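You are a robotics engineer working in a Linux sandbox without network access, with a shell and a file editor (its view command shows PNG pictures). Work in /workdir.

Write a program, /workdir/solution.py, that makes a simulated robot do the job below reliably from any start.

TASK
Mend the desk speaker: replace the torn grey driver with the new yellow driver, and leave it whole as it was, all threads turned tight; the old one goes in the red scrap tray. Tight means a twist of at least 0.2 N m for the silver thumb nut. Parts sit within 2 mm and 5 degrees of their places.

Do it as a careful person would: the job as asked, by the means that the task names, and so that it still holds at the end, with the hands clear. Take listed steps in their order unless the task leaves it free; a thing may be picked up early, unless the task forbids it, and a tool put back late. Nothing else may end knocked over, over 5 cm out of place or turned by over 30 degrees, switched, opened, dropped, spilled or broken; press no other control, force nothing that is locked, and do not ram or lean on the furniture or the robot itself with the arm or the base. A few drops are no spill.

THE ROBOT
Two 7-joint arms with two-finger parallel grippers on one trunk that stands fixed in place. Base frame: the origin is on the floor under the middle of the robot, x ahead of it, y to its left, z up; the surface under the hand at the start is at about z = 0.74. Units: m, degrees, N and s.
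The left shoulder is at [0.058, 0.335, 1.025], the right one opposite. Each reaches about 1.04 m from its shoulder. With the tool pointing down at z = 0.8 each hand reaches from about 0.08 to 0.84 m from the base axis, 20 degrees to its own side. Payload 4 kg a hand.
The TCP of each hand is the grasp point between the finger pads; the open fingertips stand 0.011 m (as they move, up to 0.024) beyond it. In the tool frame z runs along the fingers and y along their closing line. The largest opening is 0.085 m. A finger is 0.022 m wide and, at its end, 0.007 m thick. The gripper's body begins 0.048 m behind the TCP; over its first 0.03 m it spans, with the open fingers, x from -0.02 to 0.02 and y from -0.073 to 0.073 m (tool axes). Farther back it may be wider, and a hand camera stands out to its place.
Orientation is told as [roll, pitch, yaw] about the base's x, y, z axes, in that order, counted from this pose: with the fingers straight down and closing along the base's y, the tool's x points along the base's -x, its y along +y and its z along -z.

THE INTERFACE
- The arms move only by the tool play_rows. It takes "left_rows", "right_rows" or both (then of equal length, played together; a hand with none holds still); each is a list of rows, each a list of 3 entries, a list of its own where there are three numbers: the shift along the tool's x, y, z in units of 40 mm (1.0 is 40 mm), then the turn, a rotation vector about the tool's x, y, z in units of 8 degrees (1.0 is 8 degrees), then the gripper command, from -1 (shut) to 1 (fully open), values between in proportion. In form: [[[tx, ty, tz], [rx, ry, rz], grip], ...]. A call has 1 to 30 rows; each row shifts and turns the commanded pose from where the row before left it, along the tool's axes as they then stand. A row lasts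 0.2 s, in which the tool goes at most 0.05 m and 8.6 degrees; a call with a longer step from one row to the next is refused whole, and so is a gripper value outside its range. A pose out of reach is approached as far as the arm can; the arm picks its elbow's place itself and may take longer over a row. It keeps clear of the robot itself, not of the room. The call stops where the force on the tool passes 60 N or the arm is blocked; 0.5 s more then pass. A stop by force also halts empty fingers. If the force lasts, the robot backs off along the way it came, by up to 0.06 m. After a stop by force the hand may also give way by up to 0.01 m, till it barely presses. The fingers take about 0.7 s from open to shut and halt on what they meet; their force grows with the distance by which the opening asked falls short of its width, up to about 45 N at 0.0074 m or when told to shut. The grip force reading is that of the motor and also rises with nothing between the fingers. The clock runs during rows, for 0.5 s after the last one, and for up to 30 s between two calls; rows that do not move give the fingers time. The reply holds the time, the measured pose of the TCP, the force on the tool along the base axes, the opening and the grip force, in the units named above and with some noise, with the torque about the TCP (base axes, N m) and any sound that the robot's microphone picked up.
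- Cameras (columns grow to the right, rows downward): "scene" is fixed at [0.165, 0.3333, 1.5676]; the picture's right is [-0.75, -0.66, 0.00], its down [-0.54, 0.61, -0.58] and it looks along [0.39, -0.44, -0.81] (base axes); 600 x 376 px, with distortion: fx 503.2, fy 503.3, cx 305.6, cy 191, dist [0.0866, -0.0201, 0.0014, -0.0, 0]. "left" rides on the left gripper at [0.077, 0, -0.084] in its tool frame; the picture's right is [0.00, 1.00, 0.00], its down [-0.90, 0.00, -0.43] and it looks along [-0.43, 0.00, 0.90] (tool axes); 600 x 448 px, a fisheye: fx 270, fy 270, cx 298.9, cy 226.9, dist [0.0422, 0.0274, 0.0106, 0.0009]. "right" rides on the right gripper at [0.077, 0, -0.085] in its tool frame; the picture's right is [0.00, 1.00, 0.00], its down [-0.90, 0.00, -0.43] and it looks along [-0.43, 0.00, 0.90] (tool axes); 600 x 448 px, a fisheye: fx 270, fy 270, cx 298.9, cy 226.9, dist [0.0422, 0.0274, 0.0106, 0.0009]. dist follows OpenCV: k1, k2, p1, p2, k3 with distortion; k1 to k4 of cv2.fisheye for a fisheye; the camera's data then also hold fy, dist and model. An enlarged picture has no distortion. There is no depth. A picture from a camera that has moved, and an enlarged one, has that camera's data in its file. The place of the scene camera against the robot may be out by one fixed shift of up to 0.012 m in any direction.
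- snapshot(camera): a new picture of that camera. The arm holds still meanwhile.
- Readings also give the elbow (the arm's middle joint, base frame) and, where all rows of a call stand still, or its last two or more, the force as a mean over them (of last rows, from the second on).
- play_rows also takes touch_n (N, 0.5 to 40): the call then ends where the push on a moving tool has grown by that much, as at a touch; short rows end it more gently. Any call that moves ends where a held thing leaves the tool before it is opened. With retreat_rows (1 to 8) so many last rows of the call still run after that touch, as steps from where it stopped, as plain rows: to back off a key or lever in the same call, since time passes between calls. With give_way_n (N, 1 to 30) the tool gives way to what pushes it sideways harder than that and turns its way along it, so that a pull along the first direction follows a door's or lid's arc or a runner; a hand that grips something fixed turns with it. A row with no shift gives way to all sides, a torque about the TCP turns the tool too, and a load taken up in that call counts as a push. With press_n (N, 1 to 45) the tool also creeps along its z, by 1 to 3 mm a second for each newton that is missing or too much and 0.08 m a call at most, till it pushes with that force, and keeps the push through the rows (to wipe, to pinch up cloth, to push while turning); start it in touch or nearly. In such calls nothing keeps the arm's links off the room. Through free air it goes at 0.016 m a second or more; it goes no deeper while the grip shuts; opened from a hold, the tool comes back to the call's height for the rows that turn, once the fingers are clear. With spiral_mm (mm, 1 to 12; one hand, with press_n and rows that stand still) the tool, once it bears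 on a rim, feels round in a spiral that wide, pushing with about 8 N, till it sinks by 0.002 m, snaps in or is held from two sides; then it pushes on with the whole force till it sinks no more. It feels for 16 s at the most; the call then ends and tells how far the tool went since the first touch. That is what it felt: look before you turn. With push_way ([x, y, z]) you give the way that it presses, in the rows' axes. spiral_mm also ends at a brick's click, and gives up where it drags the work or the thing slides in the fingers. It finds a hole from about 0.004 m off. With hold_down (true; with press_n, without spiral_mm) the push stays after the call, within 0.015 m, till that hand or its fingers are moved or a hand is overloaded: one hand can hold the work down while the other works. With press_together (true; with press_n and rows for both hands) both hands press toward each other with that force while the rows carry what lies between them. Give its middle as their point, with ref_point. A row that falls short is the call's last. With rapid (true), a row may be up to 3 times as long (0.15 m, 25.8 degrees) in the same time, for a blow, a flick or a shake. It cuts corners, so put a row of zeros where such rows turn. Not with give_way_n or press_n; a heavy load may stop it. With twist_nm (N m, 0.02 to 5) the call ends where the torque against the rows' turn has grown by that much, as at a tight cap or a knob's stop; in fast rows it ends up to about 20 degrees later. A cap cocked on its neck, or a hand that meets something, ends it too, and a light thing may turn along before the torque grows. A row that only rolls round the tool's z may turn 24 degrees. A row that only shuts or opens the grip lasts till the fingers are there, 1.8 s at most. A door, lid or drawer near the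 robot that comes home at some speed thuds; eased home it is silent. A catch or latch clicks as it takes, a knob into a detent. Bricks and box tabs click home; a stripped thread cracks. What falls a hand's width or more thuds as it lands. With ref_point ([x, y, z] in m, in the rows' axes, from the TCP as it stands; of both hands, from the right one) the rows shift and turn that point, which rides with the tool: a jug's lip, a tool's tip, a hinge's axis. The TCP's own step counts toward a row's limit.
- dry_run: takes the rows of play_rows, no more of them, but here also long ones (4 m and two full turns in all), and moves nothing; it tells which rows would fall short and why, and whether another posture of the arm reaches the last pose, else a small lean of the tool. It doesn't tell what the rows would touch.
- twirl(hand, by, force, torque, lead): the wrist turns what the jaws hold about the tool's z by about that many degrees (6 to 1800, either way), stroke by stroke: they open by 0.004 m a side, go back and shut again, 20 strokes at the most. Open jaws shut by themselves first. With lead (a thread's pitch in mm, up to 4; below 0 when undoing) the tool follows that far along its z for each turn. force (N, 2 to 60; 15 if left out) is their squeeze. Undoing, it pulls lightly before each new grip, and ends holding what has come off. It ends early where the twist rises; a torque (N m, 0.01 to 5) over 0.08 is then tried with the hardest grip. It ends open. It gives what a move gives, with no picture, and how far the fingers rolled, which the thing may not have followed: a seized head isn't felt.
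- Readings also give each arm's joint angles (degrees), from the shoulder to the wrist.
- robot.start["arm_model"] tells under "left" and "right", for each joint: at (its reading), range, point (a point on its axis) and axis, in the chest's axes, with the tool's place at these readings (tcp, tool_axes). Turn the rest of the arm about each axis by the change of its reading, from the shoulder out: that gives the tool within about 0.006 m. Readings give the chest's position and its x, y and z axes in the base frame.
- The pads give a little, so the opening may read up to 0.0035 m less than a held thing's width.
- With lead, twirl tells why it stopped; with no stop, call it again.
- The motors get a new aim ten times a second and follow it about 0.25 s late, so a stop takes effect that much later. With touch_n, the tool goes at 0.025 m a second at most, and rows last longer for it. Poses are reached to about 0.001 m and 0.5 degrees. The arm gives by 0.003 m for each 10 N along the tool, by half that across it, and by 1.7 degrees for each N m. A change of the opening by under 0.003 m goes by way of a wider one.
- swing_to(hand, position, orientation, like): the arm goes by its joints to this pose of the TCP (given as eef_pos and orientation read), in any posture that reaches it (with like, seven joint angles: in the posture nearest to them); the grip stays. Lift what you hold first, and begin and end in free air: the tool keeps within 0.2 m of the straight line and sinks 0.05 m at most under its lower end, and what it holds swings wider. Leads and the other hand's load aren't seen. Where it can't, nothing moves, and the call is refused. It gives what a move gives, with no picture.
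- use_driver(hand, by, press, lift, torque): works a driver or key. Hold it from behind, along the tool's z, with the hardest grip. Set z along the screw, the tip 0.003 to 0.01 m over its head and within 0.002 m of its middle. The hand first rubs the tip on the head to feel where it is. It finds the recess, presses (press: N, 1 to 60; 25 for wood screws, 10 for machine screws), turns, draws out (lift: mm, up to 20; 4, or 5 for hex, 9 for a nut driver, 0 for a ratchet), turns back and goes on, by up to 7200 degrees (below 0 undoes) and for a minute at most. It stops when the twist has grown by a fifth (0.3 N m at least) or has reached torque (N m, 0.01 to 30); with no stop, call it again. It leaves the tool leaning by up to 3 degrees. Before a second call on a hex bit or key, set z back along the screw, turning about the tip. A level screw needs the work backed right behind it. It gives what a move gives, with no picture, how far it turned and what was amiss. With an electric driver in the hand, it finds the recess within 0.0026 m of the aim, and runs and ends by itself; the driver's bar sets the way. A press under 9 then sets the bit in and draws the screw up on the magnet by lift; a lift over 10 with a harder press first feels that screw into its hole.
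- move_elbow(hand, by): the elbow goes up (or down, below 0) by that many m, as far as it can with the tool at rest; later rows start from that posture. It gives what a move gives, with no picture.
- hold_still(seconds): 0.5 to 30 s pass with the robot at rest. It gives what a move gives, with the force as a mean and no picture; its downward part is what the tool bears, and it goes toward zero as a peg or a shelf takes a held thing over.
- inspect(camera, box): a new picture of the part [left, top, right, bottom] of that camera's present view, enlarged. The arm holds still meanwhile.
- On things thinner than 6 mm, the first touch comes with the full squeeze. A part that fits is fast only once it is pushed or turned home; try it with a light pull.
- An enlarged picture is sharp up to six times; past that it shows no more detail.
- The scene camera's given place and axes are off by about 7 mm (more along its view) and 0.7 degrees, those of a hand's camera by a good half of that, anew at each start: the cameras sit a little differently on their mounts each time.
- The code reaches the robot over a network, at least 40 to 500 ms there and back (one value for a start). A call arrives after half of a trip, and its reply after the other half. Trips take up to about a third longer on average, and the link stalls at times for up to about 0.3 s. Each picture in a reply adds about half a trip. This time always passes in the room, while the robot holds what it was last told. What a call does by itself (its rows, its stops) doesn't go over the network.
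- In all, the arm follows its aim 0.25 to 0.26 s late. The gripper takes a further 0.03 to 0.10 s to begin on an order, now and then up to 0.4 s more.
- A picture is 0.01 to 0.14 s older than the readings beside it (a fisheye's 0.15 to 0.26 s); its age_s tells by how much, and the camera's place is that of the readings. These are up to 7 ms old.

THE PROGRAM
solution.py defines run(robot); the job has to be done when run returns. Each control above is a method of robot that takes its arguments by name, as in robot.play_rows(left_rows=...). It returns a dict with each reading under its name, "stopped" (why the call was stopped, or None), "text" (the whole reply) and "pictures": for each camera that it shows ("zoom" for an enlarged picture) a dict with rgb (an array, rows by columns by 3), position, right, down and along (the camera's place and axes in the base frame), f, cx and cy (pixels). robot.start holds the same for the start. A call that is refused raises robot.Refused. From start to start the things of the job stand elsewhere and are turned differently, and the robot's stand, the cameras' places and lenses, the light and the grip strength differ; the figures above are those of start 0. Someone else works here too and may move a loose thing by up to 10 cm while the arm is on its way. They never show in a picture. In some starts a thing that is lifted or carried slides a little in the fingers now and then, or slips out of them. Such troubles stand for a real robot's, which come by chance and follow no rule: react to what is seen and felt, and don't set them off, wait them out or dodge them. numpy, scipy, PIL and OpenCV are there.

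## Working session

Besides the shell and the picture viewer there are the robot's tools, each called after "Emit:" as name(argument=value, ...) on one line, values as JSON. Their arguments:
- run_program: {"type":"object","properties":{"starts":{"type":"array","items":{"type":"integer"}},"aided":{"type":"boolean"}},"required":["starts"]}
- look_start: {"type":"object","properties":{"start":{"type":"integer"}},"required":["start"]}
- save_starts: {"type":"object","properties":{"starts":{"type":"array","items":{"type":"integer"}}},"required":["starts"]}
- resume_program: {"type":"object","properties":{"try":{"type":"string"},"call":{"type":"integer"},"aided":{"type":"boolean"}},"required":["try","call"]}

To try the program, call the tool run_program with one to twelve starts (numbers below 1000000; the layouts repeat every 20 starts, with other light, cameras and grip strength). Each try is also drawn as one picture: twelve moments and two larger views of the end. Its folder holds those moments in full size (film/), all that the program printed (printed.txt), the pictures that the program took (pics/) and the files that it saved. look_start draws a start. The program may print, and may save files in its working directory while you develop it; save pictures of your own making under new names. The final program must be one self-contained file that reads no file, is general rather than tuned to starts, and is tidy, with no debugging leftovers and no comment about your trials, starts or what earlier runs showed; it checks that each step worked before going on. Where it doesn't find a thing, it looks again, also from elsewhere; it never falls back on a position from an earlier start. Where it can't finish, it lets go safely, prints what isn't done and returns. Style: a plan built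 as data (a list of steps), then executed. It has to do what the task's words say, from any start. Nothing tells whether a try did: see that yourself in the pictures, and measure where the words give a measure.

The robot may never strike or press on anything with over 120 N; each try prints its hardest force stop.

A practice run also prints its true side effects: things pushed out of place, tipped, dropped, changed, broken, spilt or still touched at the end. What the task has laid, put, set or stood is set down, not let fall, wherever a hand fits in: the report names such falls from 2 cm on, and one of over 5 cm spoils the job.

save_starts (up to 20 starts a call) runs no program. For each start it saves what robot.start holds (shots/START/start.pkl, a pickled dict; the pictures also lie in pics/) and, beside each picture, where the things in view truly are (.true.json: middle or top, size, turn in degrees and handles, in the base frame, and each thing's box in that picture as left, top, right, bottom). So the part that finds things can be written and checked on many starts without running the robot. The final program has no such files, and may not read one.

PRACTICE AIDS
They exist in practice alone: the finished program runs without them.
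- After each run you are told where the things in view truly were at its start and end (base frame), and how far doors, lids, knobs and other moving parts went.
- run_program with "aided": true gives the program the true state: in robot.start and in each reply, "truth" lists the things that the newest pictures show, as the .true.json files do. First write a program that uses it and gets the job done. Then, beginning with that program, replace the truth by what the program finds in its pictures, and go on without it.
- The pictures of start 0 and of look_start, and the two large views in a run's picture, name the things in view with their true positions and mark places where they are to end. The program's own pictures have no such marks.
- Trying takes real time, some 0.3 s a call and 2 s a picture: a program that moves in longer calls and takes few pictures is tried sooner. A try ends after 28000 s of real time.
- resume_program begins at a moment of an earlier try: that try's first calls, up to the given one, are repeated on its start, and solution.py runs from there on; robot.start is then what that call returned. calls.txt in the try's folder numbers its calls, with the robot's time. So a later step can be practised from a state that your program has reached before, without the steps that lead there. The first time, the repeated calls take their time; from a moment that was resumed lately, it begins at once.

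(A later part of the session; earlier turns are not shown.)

```bash
cd /workdir && ls && wc -l src/* && cat build.sh && cat src/a_core.py
```

```text
__pycache__
bak
build.sh
dev
pics
runs
shots
solution.py
src
start0
  227 src/a_core.py
  115 src/b_hand.py
  237 src/c_find.py
  232 src/d_bench.py
  857 src/e_job.py
 1668 total
#!/bin/sh
# usage: build.sh [extra files]; with no files the plain program is built
cd /workdir && cat src/[a-e]_*.py "$@" > solution.py && python3 -m py_compile solution.py && wc -l solution.py
"""Mend the desk speaker: take it apart, swap the driver and screw it together again."""
from contextlib import suppress
from copy import copy
from dataclasses import dataclass
from itertools import product

import cv2
import numpy as np
from scipy import ndimage
from scipy.spatial.transform import Rotation

TABLE = 0.74
CABINET_TOP, STUD_TOP = TABLE + 0.07, TABLE + 0.112
SHOULDER = np.array([0.058, -0.335])
TOOL_DOWN = np.diag([-1.0, 1.0, -1.0])
LENS = np.array([0.077, 0.0, -0.0855])  # the hand camera's place in the tool's axes


class Trouble(Exception):
    """A step hasn't worked out."""


# ---------------------------------------------------------------- geometry
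# A pose is x, y, z of the middle of a thing's underside, then its roll, pitch and yaw.

def turned(yaw, pitch=0.0, roll=0.0):
    return Rotation.from_euler("xyz", [roll, pitch, yaw], degrees=True).as_matrix()


def axes_of(pose):
    return turned(pose[5], pose[4], pose[3])


def angles(axes):
    """Roll, pitch and yaw of some axes."""
    return Rotation.from_matrix(axes).as_euler("xyz", degrees=True)


def heading(degrees):
    return np.array([np.cos(np.radians(degrees)), np.sin(np.radians(degrees))])


def nearest(angle, to, period=360.0):
    """The angle, shifted by whole periods to lie closest to another."""
    return to + (angle - to + period / 2) % period - period / 2


def bearing(xy):
    """Direction of a place as seen from the right shoulder."""
    return np.degrees(np.arctan2(xy[1] - SHOULDER[1], xy[0] - SHOULDER[0]))


def apart(a, b):
    return np.hypot(a[0] - b[0], a[1] - b[1])


def placed(points, pose):
    """Points of a thing in the base frame."""
    return points @ axes_of(pose).T + pose[:3]


def covers(pose, size, places):
    """Which places lie within the ground plan of a box."""
    local = abs((places[..., :2] - pose[:2]) @ turned(pose[5])[:2, :2])
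    return (local[..., 0] < size[0] / 2) & (local[..., 1] < size[1] / 2)


def fingertip(gap):
    """How far the fingertips stand beyond the TCP at an opening."""
    return np.interp(gap, [0, 0.024, 0.04, 0.058, 0.07, 0.085], [0.024, 0.0238, 0.0224, 0.0194, 0.0162, 0.0109])


# ---------------------------------------------------------------- outlines

def circle(radius, top, bottom=None, centre=(0, 0), hole=False, count=48):
    """Outline points as rows of x, y, normal x, normal y, top height, bottom height."""
    normal = heading(np.arange(count) * 360 / count).T
    heights = np.tile([top, top if bottom is None else bottom], (count, 1))
    return np.hstack([normal * radius + centre, -normal if hole else normal, heights])


def oblong(length, width, corner, top, bottom, count=24):
    rows = []
    for sign in (1, -1):
        for t in np.linspace(-1, 1, count):
            rows.append([sign * length / 2, t * (width / 2 - corner), sign, 0, top, bottom])
            rows.append([t * (length / 2 - corner), sign * width / 2, 0, sign, top, bottom])
    return np.array(rows)


# ---------------------------------------------------------------- pictures

class View:
    """A picture of the hand camera, with the hand as it then stood.

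    A mount is how the camera is off its nominal place: a shift and three turns in its own axes.
    """

    def __init__(self, picture, tcp, tool, gap):
        self.data, self.tcp, self.tool, self.gap = picture, tcp, tool, gap
        self.rgb = cv2.GaussianBlur(picture["rgb"].astype(np.float32), (0, 0), 0.8)
        self.hidden = np.zeros(self.rgb.shape[:2], np.uint8)
        self.position = tcp + tool @ LENS
        self.axes = Rotation.from_matrix(np.column_stack([picture[k] for k in ("right", "down", "along")])).as_matrix()

    def eye(self, mount):
        return self.position + self.axes @ mount[:3]

    def project(self, points, mount):
        d = self.data
        local = (points - self.eye(mount)) @ (self.axes @ axes_of(mount))
        if d.get("model") == "fisheye":
            radius = np.maximum(np.hypot(local[..., 0], local[..., 1]), 1e-9)
            angle = np.arctan2(radius, local[..., 2])
            scale = angle * np.polyval([*d["dist"][::-1], 1], angle ** 2) / radius
        else:
            scale = 1 / np.maximum(local[..., 2], 1e-3)
        return local[..., :2] * scale[..., None] * [d["f"], d.get("fy", d["f"])] + [d["cx"], d["cy"]]

    def without(self, boxes, mount):
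        """This view, leaving out what lies behind some boxes, each given as a pose and a size."""
        view, steps = copy(self), np.linspace(-0.5, 0.5, 5)
        view.hidden = self.hidden.copy()
        for pose, size in boxes:
            box = np.stack(np.meshgrid(steps, steps, [0, 1]), -1).reshape(-1, 3) * size
            pixels = np.clip(self.project(placed(box, pose), mount), -3000, 3000)
            cv2.fillConvexPoly(view.hidden, cv2.convexHull(pixels.astype(np.int32)), 1)
        return view

    def shows(self, points, mount):
        """Which points lie in the picture and are neither hidden nor behind the hand."""
        pixels = self.project(points, mount)
        inside = np.clip(pixels, 4, np.array(self.rgb.shape[1::-1]) - 5)
        seen = (inside == pixels).all(-1) & (self.hidden[inside[..., 1].astype(int), inside[..., 0].astype(int)] == 0)
        if self.data.get("model") == "fisheye":
            seen &= np.linalg.norm(pixels - [self.data["cx"], self.data["cy"]], axis=-1) < 0.95 * self.data["f"]
        eye = (self.eye(mount) - self.tcp) @ self.tool
        ray = (points - self.tcp) @ self.tool - eye
        for face in (0.013, 0.0, -0.013):
            share = (face - eye[0]) / np.minimum(ray[..., 0], -1e-9)
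            side = abs(eye[1] + share * ray[..., 1]) - self.gap / 2
            back = fingertip(self.gap) - eye[2] - share * ray[..., 2]
            finger = (back > -0.002) & (side > -0.002) & (side < 0.011 + np.maximum(0.25 * back, 1.6 * back - 0.03))
            seen &= ~((share < 1) & (finger | (back > fingertip(self.gap) + 0.042)))
        return seen

    def at(self, image, pixels):
        """The values of an image of this view's size at some pixels."""
        column, row = np.moveaxis(np.clip(pixels + 0.5, 0, np.array(image.shape[::-1]) - 1).astype(int), -1, 0)
        return image[row, column]

    def grain(self, blur):
        """The picture's edges as complex numbers: twice the angle across them, and up to 1 in size."""
        twice = ((blur * (cv2.Sobel(self.rgb, -1, 1, 0) + 1j * cv2.Sobel(self.rgb, -1, 0, 1))) ** 2).sum(2)
        return ndimage.gaussian_filter(twice / (abs(twice) + 200), blur)

    def sample(self, pixels):
        pixels = pixels.astype(np.float32)
        return cv2.remap(self.rgb, pixels[..., 0], pixels[..., 1], cv2.INTER_LINEAR, borderMode=cv2.BORDER_REPLICATE)


def trace(view, outline, pose, mount):
    """The points of a silhouette that are in view, their pixels, the directions across it and the pixels per metre."""
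    normal = np.column_stack([outline[:, 2:4], np.zeros(len(outline))])
    points = outline[:, [0, 1, 4]]
    eye = (view.eye(mount) - pose[:3]) @ axes_of(pose)
    points[:, 2] = np.where(((eye - points) * normal).sum(1) > 0, outline[:, 5], outline[:, 4])
    keep = ~np.isnan(points[:, 2])
    points, normal = points[keep], normal[keep]
    keep = view.shows(placed(points, pose), mount)
    points, normal = points[keep], normal[keep]
    if len(points) < 4:
        return None
    pixels = view.project(placed(points, pose), mount)
    tangent = view.project(placed(points + 1e-4 * np.cross([0, 0, 1], normal), pose), mount) - pixels
    length = np.linalg.norm(tangent, axis=1, keepdims=True) + 1e-9
    return points, pixels, tangent[:, ::-1] * [1, -1] / length, np.median(length) / 1e-4


def find_edges(view, outline, pose, mount, reach):
    """For each outline point in view, the strongest colour step across the silhouette within reach."""
    traced = trace(view, outline, pose, mount)
    if not traced:
        return None
    points, pixels, across, scale = traced
    half = int(np.ceil(2 * reach * scale)) + 3
    steps = np.arange(-half, half + 1) * 0.5
    profile = view.sample(pixels[:, None] + steps[None, :, None] * across[:, None])
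    contrast = np.linalg.norm(profile[:, 4:] - profile[:, :-4], axis=2)
    steps = steps[2:-2]
    best = np.clip((contrast * (1 - 0.3 * (steps / steps[-1]) ** 2)).argmax(1), 1, len(steps) - 2)
    before, peak, after = (contrast[np.arange(len(best)), best + k] for k in (-1, 0, 1))
    shift = steps[best] + 0.25 * np.clip((before - after) / np.minimum(before - 2 * peak + after, -1e-6), -2, 2)
    sharp = (peak > 5) & (peak > 0.98 * np.maximum(before, after))
    return points, pixels + shift[:, None] * across, across, sharp, scale


def fit(views, outline, pose, spread, mount, mount_spread=(0,) * 6, reaches=(0.004, 0.002, 0.001)):
    """Lay an outline on the edges in the views.

    The spreads say how far each number of the pose and of the camera's mount may be off.
    Gives the pose, the mount and the share of the outline that lies on an edge.
    """
    prior = np.array([*pose, *mount], float)
    sigma = np.array([*spread, *mount_spread], float)
    state, free, share = prior.copy(), np.flatnonzero(sigma), 0.0
    for reach in reaches:
        found = [(view, find_edges(view, outline, state[:6], state[6:], reach)) for view in views]
        found = [(view, *edges) for view, edges in found if edges]
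        if not found:
            return prior[:6], prior[6:], 0.0

        def misfit(s):
            return np.concatenate([((view.project(placed(points, s[:6]), s[6:]) - pixels) * across).sum(1)
                                   for view, points, pixels, across, _, _ in found])

        sharp = np.concatenate([edges[4] for edges in found])
        width = max(0.35 * reach * np.mean([edges[5] for edges in found]), 0.6)
        miss = misfit(state)
        slope = np.column_stack([(misfit(state + np.eye(12)[k] * sigma[k] * 1e-3) - miss) * 1e3 for k in free])
        offset, step = (state - prior)[free] / sigma[free], np.zeros(len(free))
        for softness in (2, 1.5, 1, 1, 1, 1):
            weight = sharp / (1 + ((miss + slope @ step) / (width * softness)) ** 2) / (2 * width) ** 2
            step = -np.linalg.solve(slope.T * weight @ slope + np.eye(len(free)), slope.T * weight @ miss + offset)
        state[free] += step * sigma[free]
        share = np.mean(sharp & (abs(misfit(state)) < 1.2))
    return state[:6], state[6:], share
```

```bash
cd /workdir && cat src/b_hand.py
```

```text
# ---------------------------------------------------------------- the hand

def attitude(xy, yaw, lean, tilt, cant):
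    """The tool's axes at a yaw: leaning away from the shoulder, tilted about the fingers' closing line and canted along it."""
    return turned(bearing(xy), -lean) @ turned(yaw - bearing(xy), tilt, cant) @ TOOL_DOWN


def lean_for(xy, z):
    """The lean that brings a far place within reach."""
    beyond = apart(xy, SHOULDER) - np.sqrt(0.72 ** 2 - (z - 0.705) ** 2)
    return np.degrees(np.arcsin(np.clip(beyond / 0.32, 0, 0.6)))


class Hand:
    """Turns poses into rows, and keeps track of where the arm was last told to be."""

    def __init__(self, robot, side, reply):
        self.robot, self.side, self.reply = robot, side, reply
        self.aim, self.axes, self.opening = self.position, self.tool, self.gap
        self.yaw, self.lean, self.tilt, self.cant = self.measured_yaw(), 0.0, 0.0, 0.0

    def read(self, name):
        return self.reply[f"{self.side}_{name}"]

    @property
    def position(self):
        return np.array(self.read("eef_pos"))

    @property
    def tool(self):
        return turned(*self.read("orientation")[::-1]) @ TOOL_DOWN

    @property
    def gap(self):
        return self.read("finger_gap")

    def measured_yaw(self):
        """The right hand's yaw with its whole turns, which the last wrist joint tells."""
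        expected = bearing(self.position) - 170 + 1.15 * self.read("joint angles")[6]
        return nearest(self.read("orientation")[2], expected)

    def row(self, aim, axes):
        shift = self.axes.T @ (aim - self.aim) / 0.04
        turn = Rotation.from_matrix(self.axes.T @ axes).as_rotvec(degrees=True) / 8
        self.aim, self.axes = aim, axes
        return [shift.tolist(), turn.tolist(), float(np.clip(self.opening / 0.0425 - 1, -1, 1))]

    def wait(self, count=1, opening=None):
        """Rows that stand still; the first one may work the fingers."""
        if opening is not None:
            self.opening = opening
        return [[[0, 0, 0], [0, 0, 0], self.row(self.aim, self.axes)[2]]] * count

    def line(self, xy=None, z=None, yaw=None, lean=None, tilt=None, cant=None, step=0.045):
        """Rows along a straight line; what is left out stays as it is."""
        start = np.array([*self.aim, self.yaw, self.lean, self.tilt, self.cant])
        wanted = [*(self.aim[:2] if xy is None else xy[:2]), z, yaw, lean, tilt, cant]
        end = np.array([old if new is None else new for old, new in zip(start, wanted)])
        askew = Rotation.from_matrix(self.axes @ attitude(start, *start[3:]).T).as_rotvec()
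        turn = np.linalg.norm((end - start)[3:]) + np.degrees(np.linalg.norm(askew)) + max(start[4], end[4]) / 2
        count = int(np.ceil(max(np.linalg.norm(end[:3] - start[:3]) / step, turn / 8, 1)))
        self.yaw, self.lean, self.tilt, self.cant = end[3:]
        return [self.row(point[:3], Rotation.from_rotvec(askew * left).as_matrix() @ attitude(point, *point[3:]))
                for point, left in zip(np.linspace(start, end, count + 1)[1:], np.linspace(1, 0, count + 1)[1:])]

    def roll(self, yaw, rise=0.0, step=23.5):
        """Rows that only turn the tool about its own axis and follow a thread along it."""
        count = int(np.ceil(max(abs(yaw - self.yaw) / step, 1)))
        spin = Rotation.from_euler("z", (self.yaw - yaw) / count, degrees=True).as_matrix()
        self.yaw = yaw
        return [self.row(self.aim - self.axes[:, 2] * rise / count, self.axes @ spin) for _ in range(count)]

    def play(self, rows, trust=0.3, **options):
        """Play the rows. Gives the reason why they didn't run to their end, or None."""
        for first in range(0, len(rows), 30):
            self.reply = self.robot.play_rows(**{f"{self.side}_rows": rows[first:first + 30]}, **options)
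            if self.reply["stopped"]:
                break
        stop = self.reply["stopped"]
        askew = Rotation.from_matrix(self.tool @ self.axes.T).magnitude() > np.radians(5)
        if not stop and (askew or np.linalg.norm(self.position - self.aim) > 0.012):
            stop = "the arm fell short"
        self.follow(1.0 if stop else trust)
        return stop

    def move(self, rows, **options):
        """Play rows that have to run to their end."""
        stop = self.play(rows, **options)
        if stop:
            raise Trouble(stop)

    def swing(self, position, yaw, posture):
        """Go by the joints to an upright pose, in the posture nearest to the given one."""
        self.reply = self.robot.swing_to(hand=self.side, position=list(position), orientation=[0, 0, nearest(yaw, 0)],
                                         like=list(posture))
        self.aim, self.axes = self.position, self.tool
        self.yaw, self.lean, self.tilt, self.cant = yaw, 0.0, 0.0, 0.0

    def follow(self, trust):
        """Draw the tracked aim toward the measured pose."""
        error = Rotation.from_matrix(self.tool @ self.axes.T).as_rotvec()
        self.aim = self.aim + trust * (self.position - self.aim)
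        self.axes = Rotation.from_rotvec(trust * error).as_matrix() @ self.axes
        if trust == 1.0 and self.side == "right":
            self.yaw = self.measured_yaw()

    def view(self, box=None):
        """A picture from the hand: the whole fisheye, or an enlarged part of it."""
        if box is None:
            picture = self.robot.snapshot(camera=self.side)["pictures"][self.side]
        else:
            picture = self.robot.inspect(camera=self.side, box=list(box))["pictures"]["zoom"]
        return View(picture, self.position, self.tool, self.gap)
```

```bash
cd /workdir && cat src/c_find.py
```

```text
# ---------------------------------------------------------------- finding things

@dataclass(frozen=True, eq=False)
class Kind:
    """What a thing looks like from above, and how the fingers take it."""
    name: str
    size: tuple          # length, width, height
    symmetry: int        # degrees after which it looks the same; 0 if it is round
    outline: np.ndarray  # its edges
    marks: tuple         # colours, each with the points where it shows
    grip: float = 0.0    # height of the fingertips over its underside
    profile: tuple = ()  # radius and height of each corner of a round part
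    lies: tuple = ()     # pitches at which it can lie toppled, each with the height of the band where it is then taken
    colour: str = "grey"  # how it looks whichever way it lies
    knurl: float = 0.0   # radius at which it is ribbed
    middles: tuple = ()  # the colours round its middle when upright and when upside down
    window: np.ndarray = None  # the edges in the middle of a flat part


def ring(radius, centre=(0, 0)):
    return circle(radius, 0, centre=centre, count=12)[:, :2]


def frame(length, width):
    return oblong(length, width, 0.012, 0, 0, count=6)[:, :2]


def stud_holes(radius, top, bottom):
    return np.vstack([circle(radius, top, bottom, (x, 0), True, 16) for x in (-0.047, 0.047)])


TWEETER = (0.071, 0.012)
BAR_PITCH = 0.048 / 7
UPSIDE_DOWN = -180
DRIVER_SHAPE = (((0.017, 0), (0.017, 0.012), (0.016, 0.013), (0.024, 0.028), (0.028, 0.028), (0.028, 0.036), (0.0205, 0.036)),
                ((-68.6, 0.032), (UPSIDE_DOWN, 0.006)))
CABINET = Kind("cabinet", (0.2, 0.11, 0.07), 360,
               np.vstack([oblong(0.2004, 0.1104, 0.01, 0.0695, 0.061), circle(0.017, 0.07, centre=TWEETER)]),
               (("pale", frame(0.186, 0.096)), ("not pale", frame(0.214, 0.124)),
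                ("dark", ring(0.01, TWEETER)), ("pale", ring(0.024, TWEETER))))
TRAY = Kind("scrap tray", (0.12, 0.12, 0.03), 90, oblong(0.12, 0.12, 0.015, 0.03, 0),
            (("red", frame(0.104, 0.104)), ("not red", frame(0.14, 0.14))))
NEW_DRIVER = Kind("new driver", (0.056, 0.056, 0.036), 0, circle(0.0192, 0.033),
                  (("yellow", ring(0.015)), ("not yellow", ring(0.023)), ("dark", ring(0.025)), ("some mat", ring(0.055))),
                  0.0308, *DRIVER_SHAPE, middles=("yellow", "dark"))
OLD_DRIVER = Kind("old driver", (0.056, 0.056, 0.036), 0, np.vstack([circle(0.0195, 0.033), circle(0.028, 0.036, np.nan)]),
                  (("grey", ring(0.015)), ("dark", ring(0.025)), ("not dark", ring(0.04))),
                  0.0308, *DRIVER_SHAPE, middles=("grey", "dark"))
PLATE = Kind("clamp plate", (0.122, 0.06, 0.004), 180,
             np.vstack([oblong(0.1224, 0.0604, 0.015, 0.004, 0, 12), circle(0.024, 0.004, 0, hole=True),
                        stud_holes(0.0036, 0.004, 0)]),
             (("dark", frame(0.112, 0.052)), ("not dark", frame(0.135, 0.073)), ("not dark", ring(0.017))),
             -0.0003, colour="dark", window=circle(0.024, 0, count=12))
GRILLE = Kind("grille", (0.122, 0.057, 0.009), 180,
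              np.vstack([oblong(0.1224, 0.0573, 0.015, 0.009, 0.009, 12), circle(0.0243, 0.009, count=24),
                         stud_holes(0.0035, 0.009, 0.009)]),
              (("grey", frame(0.112, 0.05)), ("not grey", frame(0.136, 0.072)), ("some pale", frame(0.1, 0.05))),
              0.002, window=np.array([(x, y, 1, 0) for x in (-0.014, 0, 0.014) for y in (-0.012, 0, 0.012)]))
WASHER = Kind("washer", (0.02, 0.02, 0.009), 0, circle(0.01, 0.009),
              (("red", ring(0.007)), ("not red", ring(0.014)), ("not red", ring(0.02))), 0.0015,
              ((0.0035, 0), (0.01, 0), (0.01, 0.009), (0.0035, 0.009)), ((-90, 0.0045),), "red")
NUT = Kind("thumb nut", (0.026, 0.026, 0.014), 0, np.vstack([circle(0.013, 0.014), circle(0.0033, 0.014, count=16)]),
           (("grey", ring(0.006)), ("grey", ring(0.0105)), ("not grey", ring(0.017)), ("mat", ring(0.03))), 0.002,
           ((0.0038, 0), (0.007, 0), (0.007, 0.0035), (0.013, 0.0035), (0.013, 0.014), (0.0033, 0.014)),
           ((-90, 0.00875), (UPSIDE_DOWN, 0.00875)), knurl=0.013)


def hues(view, rgb):
    """Names the colours of some pixels of a view; the mat in it tells what the light is like."""
    def tints(rgb):
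        log = np.log(rgb + 3)
        return log[..., 0] - log[..., 1], log[..., 2] - log[..., 1], rgb[..., 0]

    red, blue, light = tints(view.rgb[::4, ::4])
    blueish = (blue - red > 0.3) & (blue > 0.1)
    mat_blue, mat_light = (np.median((blue - red)[blueish]), np.median(light[blueish])) if blueish.any() else (0.55, 65)
    red, blue, light = tints(rgb)
    mat = blue - red > 0.45 * mat_blue
    grey = ~mat & (abs(red) < 0.3) & (blue > -0.4)
    pale = grey & (light > min(1.7 * mat_light, 170))
    return {"mat": mat, "bare": blue - red > 0.62 * mat_blue, "wood": abs(red - blue + mat_blue - 1.12) < 0.22,
            "grey": grey, "pale": pale, "dark": grey & ~pale, "red": red > 0.65, "yellow": (blue < -0.75) & (red < 0.65)}


def chart(view, mount, points):
    """The colours that a view shows at these points, and which of them it shows at all."""
    return {"seen": view.shows(points, mount), **hues(view, view.sample(view.project(points, mount)))}


def search(view, mount, kind, around, reach, floor=TABLE):
    """Poses near a place at which a view shows the marks of a kind of thing, the best first, with their scores."""
    cell = np.clip(kind.size[0] / 40, 0.001, 0.003)
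    margin = int(max(np.linalg.norm(points, axis=1).max() for _, points in kind.marks) / cell) + 1
    half = int(reach / cell)
    steps = np.arange(-half - margin, half + margin + 1) * cell
    grid = np.dstack(np.broadcast_arrays(around[0] + steps[:, None], around[1] + steps, floor + kind.size[2]))
    colours = chart(view, mount, grid)
    layers = [np.where(colours["seen"], 2 * (colours[name.split()[-1]] ^ name.startswith("not")), 1).astype(np.uint8)
              for name, _ in kind.marks]
    yaws, side = np.arange(0, kind.symmetry or 1, 5), 2 * half + 1
    scores = np.ones((len(yaws), side, side), np.float32)
    for score, yaw in zip(scores, yaws):
        for layer, (name, points) in zip(layers, kind.marks):
            corners = np.round(points @ turned(yaw)[:2, :2].T / cell).astype(int) + margin
            hits = sum(layer[i:i + side, j:j + side] for i, j in corners) * np.float32(0.5 / len(points))
            score *= np.minimum(3 * hits, 1) if name.startswith("some") else hits
    best, found = cv2.GaussianBlur(scores.max(0), (0, 0), 1), []
    while best.max() > 0.3 and len(found) < 4:
        i, j = np.unravel_index(best.argmax(), best.shape)
        pose = [*grid[i + margin, j + margin, :2], floor, 0, 0, yaws[scores[:, i, j].argmax()]]
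        found.append((np.array(pose, float), scores[:, i, j].max()))
        cv2.circle(best, (int(j), int(i)), int(0.8 * kind.size[1] / cell), 0, -1)
    return found


def section(kind, pitch):
    """Radii and heights of a round part's corners, counted from the band where it is taken; and how high that lies."""
    radii, heights = (np.array(kind.profile or [(kind.size[1] / 2, 0)]) - (0, dict(kind.lies).get(pitch, 0))).T
    cos, sin = heading(pitch)
    return radii, heights, max(radii * abs(sin) - heights * cos)


def likeness(kind, pitch, yaw, eye):
    """What shows of a round part from a place: points on its edges, the ways these run, and points on its faces."""
    axes, up = turned(yaw, pitch), np.array([0.0, 0.0, 1.0])
    radii, heights, _ = section(kind, pitch)
    eye, out = eye @ axes, np.insert(heading(np.arange(0, 360, 10)).T, 2, 0, 1)
    edges, ways, faces = [], [], []
    for radius, height, wider, higher in zip(radii, heights, np.diff(radii), np.diff(heights)):
        normal = (out * higher - up * wider) / np.hypot(wider, higher)
        for share in (0, 0.3, 0.7, 1):
            points = out * (radius + share * wider) + up * (height + share * higher)
            sight = points[:, None] + (eye - points)[:, None] * np.geomspace(0.002, 0.3, 40)[:, None]
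            hidden = np.hypot(sight[..., 0], sight[..., 1]) < np.interp(sight[..., 2], heights, radii, 0, 0)
            shown = ~hidden.any(1) & (normal @ axes[2] > 0.4)
            if share % 1:
                faces.append(points[shown & (normal @ axes[2] > 0.55)])
            if share % 1 == 0 or radius == radius + wider == kind.knurl:
                edges.append(points[shown])
                ways.append((0 * out + up if share % 1 else np.cross(up, out))[shown])
    return [np.vstack(points) @ axes.T for points in (edges, ways, faces)]


def recognise(view, mount, kind, places):
    """How well the edges and the colour of a round part are seen that lies in any way on one of these places; and its pose.

    The pose of a toppled part is that of the band where it is taken.
    """
    def at(image, points):
        return view.at(image, view.project(points, mount))

    eye, middle = view.eye(mount), places.mean(0)
    grain = view.grain(0.0006 * view.data["f"] / np.linalg.norm(eye - middle))
    colours, found = hues(view, view.rgb), [(-np.inf, 0.0, None)]
    for pitch in (0, *dict(kind.lies)):
        lifted = places + (0, 0, section(kind, pitch)[2])
        for yaw in np.arange(0, 360, 6) if pitch % 180 else [0]:
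            edges, ways, faces = likeness(kind, pitch, yaw, eye - lifted.mean(0))
            if not len(faces):
                continue
            colour = at(colours[kind.colour], faces[::len(faces) // 12 + 1] + lifted[:, None]).mean(0)
            if kind.middles and not pitch % 180:
                top = np.insert(ring(0.013), 2, kind.size[2] - 0.001, 1)
                colour *= at(colours[kind.middles[bool(pitch)]], top + places[:, None]).mean(0)
            likely = colour > 0.7
            if likely.any():
                along = (view.project(middle + edges + 1e-4 * ways, mount) - view.project(middle + edges, mount)) @ [1, -1j]
                scores = -((along / abs(along)) ** 2 @ at(grain, edges + lifted[likely, None])).real * colour[likely] / len(edges)
                pose = np.array([*lifted[likely][scores.argmax()], 0, pitch, yaw])
                found.append((len(edges) * (scores.max() - 0.35), scores.max(), pose))
    return max(found, key=lambda match: match[0])[1:]


def evidence(views, mount, grid, colour, cabinet):
    """For each point of a grid in space, the share of the views that show a colour there;
    and a quadratic form that tells how well they show an edge running in any way through it.
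    """
    votes = count = forms = 0
    for view in views:
        eye, below = view.eye(mount), CABINET_TOP - grid[..., 2:]
        behind = covers(cabinet, CABINET.size, grid + (eye - grid) * below / (eye[2] - grid[..., 2:])) & (below[..., 0] > 0)
        seen, pixels = view.shows(grid, mount) & ~behind, view.project(grid, mount)
        slope = np.stack(np.gradient(pixels @ [1, -1j]), -1)
        edge = 2 * seen * view.at(view.grain(1.0), pixels) / (abs(slope) ** 2).sum(-1)
        forms = forms - (edge[..., None, None] * slope[..., None] * slope[..., None, :]).real
        votes, count = votes + seen * view.at(hues(view, view.rgb)[colour], pixels), count + seen
    return votes / (count + 0.5), forms / (count + 1.0)[..., None, None]


def locate(views, mount, kind, grid, allowed, cabinet):
    """How well a flat part is seen in several views, lying at any slant within a grid; and its pose.

    Many poses are drawn at random, and the best ones are bettered in ever smaller steps.
    """
    def at(field, turns, middles, points):
        places = np.insert(points, 2, 0, 1) @ turns.as_matrix().transpose(0, 2, 1) + middles[:, None]
        cells = np.rint((places - grid[0, 0, 0]) / (grid[1, 1, 1] - grid[0, 0, 0])).astype(int)
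        return field[tuple(np.moveaxis(np.clip(cells, 0, np.array(allowed.shape) - 1), -1, 0))]

    def rate(turns, middles, field):
        score = at(votes, turns, middles, face).mean(1)
        for edges in (oblong(*kind.size[:2], 0.015, 0, 0, 4), kind.window):
            ways = np.insert(edges[:, [3, 2]] * (-1, 1), 2, 0, 1) @ turns.as_matrix().transpose(0, 2, 1)
            support = np.einsum("npi,npij,npj->n", ways, at(field, turns, middles, edges[:, :2]), ways) / len(edges)
            score *= np.sqrt(np.maximum(support, 0))
        return score

    votes, forms = evidence(views, mount, grid, kind.colour, cabinet)
    votes *= ndimage.binary_erosion(allowed)
    face = np.array([(x, y) for x in (-0.05, -0.032, 0.032, 0.05) for y in (-0.019, 0.019)])
    chance, count = np.random.default_rng(), 400_000
    spin, slant, way = chance.uniform(size=(3, count))
    turns = Rotation.from_euler("zxz", np.column_stack([360 * spin, 90 * slant ** 2, 360 * way]), degrees=True)
    middles = chance.choice(grid[votes >= 0.7 * votes.max()], count) - turns.apply([0.04, 0.015, 0])
    kept = np.argsort(-at(votes, turns, middles, face).mean(1))[:count // 3]
    blurred = ndimage.gaussian_filter(forms, (1.2, 1.2, 1.2, 0, 0))
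    kept = kept[np.argsort(-rate(turns[kept], middles[kept], blurred))[:600]]
    for spread in np.geomspace(0.006, 0.0008, 12):
        steps = chance.normal(0, spread, (40 * len(kept), 6))
        steps[::40] = 0
        turns = Rotation.from_rotvec(steps[:, 3:] / 0.04) * turns[kept.repeat(40)]
        middles = middles[kept.repeat(40)] + steps[:, :3]
        scores = rate(turns, middles, blurred if spread > 0.003 else forms).reshape(-1, 40)
        kept = (40 * np.arange(len(scores)) + scores.argmax(1))[np.argsort(-scores.max(1))[:len(scores) * 3 // 4]]
    axes = turns[kept[0]].as_matrix()
    axes[:, 1:] *= np.sign(axes[2, 2])
    return scores.max(), np.array([*(middles[kept[0]] - axes[:, 2] * kind.size[2]), *angles(axes)])


def bars_sunk(view, mount, pose):
    """Whether the grille's bars lie deep in its window, as they do when it is upside down."""
    def contrast(depth):
        x, y = np.meshgrid(np.arange(-2.5, 2.6, 0.5) * BAR_PITCH, np.linspace(-0.01, 0.01, 9))
        light = view.sample(view.project(placed(np.dstack([x, y, 0 * x + GRILLE.size[2] - depth]), pose), mount))
        return light[:, ::2].mean() - light[:, 1::2].mean()

    return contrast(0.004) > contrast(0)
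```

```bash
cd /workdir && cat src/d_bench.py
```

```text
# ---------------------------------------------------------------- room on the bench

FREE_YAWS = (-335, -190)  # counted from the bearing; they keep the wrist off its stops and the elbow inboard
SLACK = 0.013             # the open fingers stand this much wider than the thing they take
LEAFLET_SLOPE = 2.75


def hand_discs(width, tilt=0, offset=0):
    """Discs that bound the open hand and its line of sight: height over the fingertips, x and y in the tool's axes, radius."""
    half = (width + SLACK) / 2
    side = [(0.002, 0, half, 0.012), (0.03, 0, half + 0.018, 0.016), (0.055, 0, 0.055, 0.022)]
    middle = [(0.03, 0.02, 0, 0.012), (0.06, 0.04, 0, 0.015), (0.085, 0.08, 0, 0.03), (0.085, 0, 0, 0.05),
              (0.17, 0, 0, 0.075), (0.33, 0, 0, 0.075)]
    cos, sin = heading(tilt)
    return [(h * cos + x * sin - (r - 0.011) * abs(sin), x * cos - h * sin + offset, y, r)
            for h, x, y, r in side + [(h, x, -y, r) for h, x, y, r in side] + middle]


def in_reach(places, slant):
    """Whether the wrist is neither too near to the shoulder nor too far, nor out at the wall, given the way it slants."""
    wrist = places[..., :2] - SHOULDER + 0.31 * slant
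    distance, outward = np.linalg.norm(wrist, axis=-1), np.minimum(places[..., 1] - SHOULDER[1], 0.07) - wrist[..., 1]
    return (distance > 0.28) & (distance < 0.68) & (outward < 0.01)


class Bench:
    """A map of the table top, made from the pictures."""
    CELL = 0.005

    def __init__(self):
        xs, ys = np.arange(0.05, 1.0, self.CELL), np.arange(-0.9, 0.55, self.CELL)
        self.points = np.dstack(np.broadcast_arrays(xs[:, None], ys, TABLE))
        self.mat, self.bare, self.ever_bare = np.zeros((3, len(xs), len(ys)), bool)

    def update(self, view, mount):
        """Note where a view shows the bare mat, or the bare wood beside it."""
        colours = chart(view, mount, self.points)
        seen = colours["seen"] & (np.linalg.norm(self.points - view.position, axis=-1) < 0.62)
        mat = ndimage.binary_opening(colours["bare"], np.ones((3, 3)))
        self.mat |= mat & seen
        bare = ndimage.binary_closing(mat | (colours["wood"] & (self.past_mat() > -0.015)), np.ones((1, 4)))
        self.bare[seen] = bare[seen]
        self.ever_bare |= bare & seen

    def past_mat(self):
        """How far each column of the map lies to the right of the mat."""
        return (np.argmax(self.mat.sum(0) > 20) - np.arange(self.mat.shape[1])) * self.CELL

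    def open_ground(self, boxes):
        """Where the map has shown bare ground, or a low one of these boxes, or the rim of a tall one."""
        ground = self.ever_bare.copy()
        for pose, size in boxes:
            ground |= covers(pose, np.add(size, 0.04), self.points)
        return ndimage.binary_closing(ground, iterations=4)

    def cells(self, places):
        """The map's indices of some places."""
        cells = np.round((places[..., :2] - self.points[0, 0, :2]) / self.CELL).astype(int)
        return tuple(np.moveaxis(np.clip(cells, 0, np.array(self.mat.shape) - 1), -1, 0))

    def strays(self, view, mount, boxes, colour):
        """Places on open ground where a view shows a patch of some colour that isn't one of these boxes."""
        points = ndimage.zoom(self.points, (2, 2, 1), order=1)
        colours = chart(view.without([(pose, np.add(size, 0.004)) for pose, size in boxes], mount), mount, points)
        ground = ndimage.binary_erosion(self.open_ground(boxes), iterations=2)[self.cells(points)]
        patches = ground & colours["seen"] & colours[colour] & ~colours["wood"]
        labels, count = ndimage.label(ndimage.gaussian_filter(1.0 * patches, 2) > 0.42)
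        return [points[labels == label].mean(0) for label in range(1, count + 1)]

    def heights(self, boxes):
        """How tall things stand, given the known ones as poses and sizes.

        What has never shown as bare is taken to be tall, and to lean back as a standing leaflet does.
        The wall is a little way past the mat.
        """
        known, ground = 1.0 * (self.past_mat() > 0.16), self.ever_bare.copy()
        for pose, size in boxes:
            known = np.maximum(known, size[2] * covers(pose, size, self.points))
            ground |= covers(pose, np.add(size, 0.03), self.points)
        rows = np.arange(len(ground))[:, None]
        last = np.maximum.accumulate(np.where(ground, rows, -1), axis=0)
        slope = np.where(last < 0, 0, np.minimum(LEAFLET_SLOPE * self.CELL * (rows - last), 0.27))
        return np.maximum(known, ndimage.grey_opening(slope, (1, 4)))

    def clearance(self, heights, discs, tip, places, yaws):
        """The least distance of the discs from anything as tall as they are, by yaw and place."""
        def room(free):
            return (ndimage.distance_transform_edt(free) - ndimage.distance_transform_edt(~free)) * self.CELL

        rooms = {rise: room(heights <= max(tip + rise, 0)) for rise in {disc[0] for disc in discs}}
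        least = np.inf
        for rise, x, y, radius in discs:
            centres = places + (y * heading(yaws + 90) - x * heading(yaws)).T[:, None]
            least = np.minimum(least, rooms[rise][self.cells(centres)] - radius)
        return least

    def best_yaw(self, boxes, kind, pose, wish):
        """The yaw that leaves the hand room at a thing and lies closest to a wish."""
        yaws = bearing(pose) + np.arange(FREE_YAWS[0], FREE_YAWS[1] + 1, 5)
        heights = self.heights([*boxes, (pose, (*kind.size[:2], 0))])
        room = self.clearance(heights, hand_discs(kind.size[1]), pose[2] + kind.grip - TABLE, pose[None, :2], yaws)
        return yaws[np.argmax(np.minimum(room[:, 0], 0.02) - 2e-5 * abs(yaws - wish))]

    def plots(self, boxes, kinds, near, wish, stances):
        """A place of bare mat for each of these kinds of thing, as a pose with the hand's yaw; None if there is none.

        The hand can take each of these stances there: a tilt, and an offset along the tool's x.
        """
        heights = np.maximum(self.heights(boxes), np.where(self.ever_bare, 0.02, 0.001) * ~self.bare)
        places = self.points[::2, ::2, :2][(self.bare & self.mat)[::2, ::2]]
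        yaws = np.arange(-390.0, -60.0, 10)
        relative = yaws[:, None] - bearing(places.T)
        allowed = np.all([in_reach(places, heading(tilt)[1] * heading(yaws).T[:, None]) for tilt, _ in stances], 0)
        cost = np.linalg.norm(places - near[:2], axis=1) + 3e-4 * abs(yaws - wish)[:, None]
        cost[~allowed | (places[:, 1] > 0.17) | (relative < FREE_YAWS[0]) | (relative > FREE_YAWS[1])] = np.inf
        found = []
        for kind in kinds:
            length, width, _ = kind.size
            body = [(-kind.grip, x * (length - width) / 2, 0, width / 2 + 0.004) for x in (-1, 0, 1)]
            discs = [disc for stance in stances for disc in hand_discs(width, *stance)] + body
            room = self.clearance(heights, discs, kind.grip, places, yaws)
            on_mat = self.clearance(1.0 * ~self.mat, body, kind.grip, places, yaws)
            total = np.where(room > 0.003, cost - 12 * np.minimum(room, 0.024) - 5 * np.minimum(on_mat, 0.01), np.inf)
            if not np.isfinite(total).any():
                found.append(None)
                continue
            turn, place = np.unravel_index(total.argmin(), total.shape)
            found.append(np.array([*places[place], TABLE, 0, 0, yaws[turn]]))
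            heights = np.maximum(heights, 0.02 * covers(found[-1], (length + 0.01, width + 2 * SLACK), self.points))
        return found


# ---------------------------------------------------------------- getting at fallen parts

FORWARD, BACK = -30, 50   # the hand's utmost tilts near the table
WAY_YAWS = (-340, -130)   # the yaws, counted from the bearing, at which the hand can come


@dataclass
class Way:
    """How the hand comes at a fallen part."""
    tip: np.ndarray    # the point between the closed fingertips
    yaw: float
    tilt: float
    cant: float
    width: float       # of what they close on
    opening: float
    rank: float        # how much speaks against it
    leaving: float = 0  # the tilt at which the part is then set down

    @property
    def lean(self):
        return lean_for(self.tip, self.tip[2] + 0.03)

    @property
    def axes(self):
        return attitude(self.tip, self.yaw, self.lean, self.tilt, self.cant)

    @property
    def reachable(self):
        return np.hypot(self.tilt, self.cant) < 6 or in_reach(self.tip, -self.axes[:2, 2])

    def resembles(self, other):
        return np.linalg.norm(self.tip - other.tip) < 0.012 and np.linalg.norm(self.axes - other.axes) < 0.5

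    def body(self):
        """Points all over the hand."""
        back, x, y, side = np.meshgrid(np.arange(0, 0.066, 0.005), np.linspace(-1, 1, 5), (0, 0.5, 1), (-1, 1))
        x = x * np.interp(back, (0.025, 0.045), (0.011, 0.0195))
        y = side * (self.opening / 2 + y * np.interp(back, (0.003, 0.025, 0.045), (0.008, 0.015, 0.031)))
        blocks = [np.array([x, y, back]), np.mgrid[-0.02:0.02:5j, -0.07:0.07:15j, 0.065:0.1:3j],
                  np.mgrid[-0.04:0.04:9j, -0.04:0.04:9j, 0.095:0.33:8j], np.mgrid[0.05:0.1:6j, -0.025:0.025:6j, 0.09:0.13:3j]]
        return self.tip + np.hstack([block.reshape(3, -1) for block in blocks]).T * (1, 1, -1) @ self.axes.T


def round_ways(kind, pose):
    """Ways to take a round part by its band, as deep as the ground allows; at best they turn it more nearly upright."""
    yaws = nearest(pose[5], bearing(pose) + WAY_YAWS[0] + 2.5, 5) + np.arange(0, np.ptp(WAY_YAWS), 5)
    askew = np.round(abs(nearest(yaws - pose[5], 0)))
    if pose[4] == UPSIDE_DOWN:
        turns, moves = [(yaws, FORWARD, BACK)], [yaws]
    elif pose[4]:
        turns = [(yaws[askew == 0], 0, BACK), (yaws[askew == 180], BACK + FORWARD, FORWARD)]
        moves = [yaws[askew % 180 == 0], yaws[askew % 180 == 90]]
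    else:
        turns, moves = [], [yaws]
    radii, heights, rise = section(kind, pose[4])
    band, width = (0.0, 2 * np.interp(0, heights, radii)) if pose[4] else (kind.grip + 0.004, kind.size[1])
    dodges = [(move, tilt, tilt) for move in moves for tilt in (0, 12, -12, 24, -24)]
    for rank, (choice, tilt, leaving) in enumerate(turns + dodges):
        cos, sin = heading(tilt)
        sidestep = -0.004 * np.sign(tilt) * (tilt == leaving)
        depth = min(0.004, (rise + band - 0.0007 - (0.011 + abs(sidestep)) * abs(sin)) / cos)
        for yaw in choice:
            endwise = pose[4] % 180 and abs(nearest(yaw - pose[5], 0, 180)) > 45
            tip = pose[:3] + (0, 0, band) + attitude(pose, yaw, 0, tilt, 0) @ (sidestep, 0, depth)
            yield Way(tip, yaw, tilt, 0, width, width + SLACK + 0.01 * bool(endwise), rank, leaving)


def flat_ways(kind, pose):
    """Ways to take a flat part across its width, however it slants."""
    _, width, height = kind.size
    for end, dodge, along, depth in product((0, 180), (0, 15, -15, 30, -30, 45), (0, 0.018, -0.018, 0.036, -0.036),
                                            {0.007, min(0.007, height)}):
        axes = axes_of(pose) @ turned(end, dodge)
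        cant, tilt, yaw = angles(axes)
        tip = placed(np.array([along, 0, height - depth + 0.011 * abs(heading(dodge)[1])]), pose)
        yaw = nearest(yaw, bearing(tip) + np.mean(WAY_YAWS))
        if WAY_YAWS[0] < yaw - bearing(tip) < WAY_YAWS[1]:
            rank = (abs(dodge) + abs(tilt)) / 30 + abs(along) / 0.018 + 0.01 / depth
            yield Way(tip, yaw, tilt, cant, width, width + SLACK, rank, dodge)


def pressing_ways(point):
    """Ways to set the shut fingertips on a point."""
    for yaw, tilt in product(bearing(point) + np.arange(*WAY_YAWS, 10), (0, 12, -12, 24, -24)):
        yield Way(point + (0, 0, 0.011 * abs(heading(tilt)[1])), yaw, tilt, 0, 0, 0, abs(tilt) / 12)


def room_for(points, solids):
    """How far each set of points keeps from the table and from some solids; a square one stands for a round one.

    Height counts tenfold, since the hand feels its way down.
    """
    room = 10 * (points[..., 2] + 0.001 - TABLE)
    for pose, size in solids:
        local = abs((points[..., :2] - pose[:2]) @ turned(pose[5])[:2, :2])
        aside = np.linalg.norm(local, axis=-1) - size[0] / 2 if size[0] == size[1] else (local - np.divide(size[:2], 2)).max(-1)
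        room = np.minimum(room, np.maximum(aside, 10 * (points[..., 2] + 0.001 - pose[2] - size[2])))
    return room.min(-1)
```

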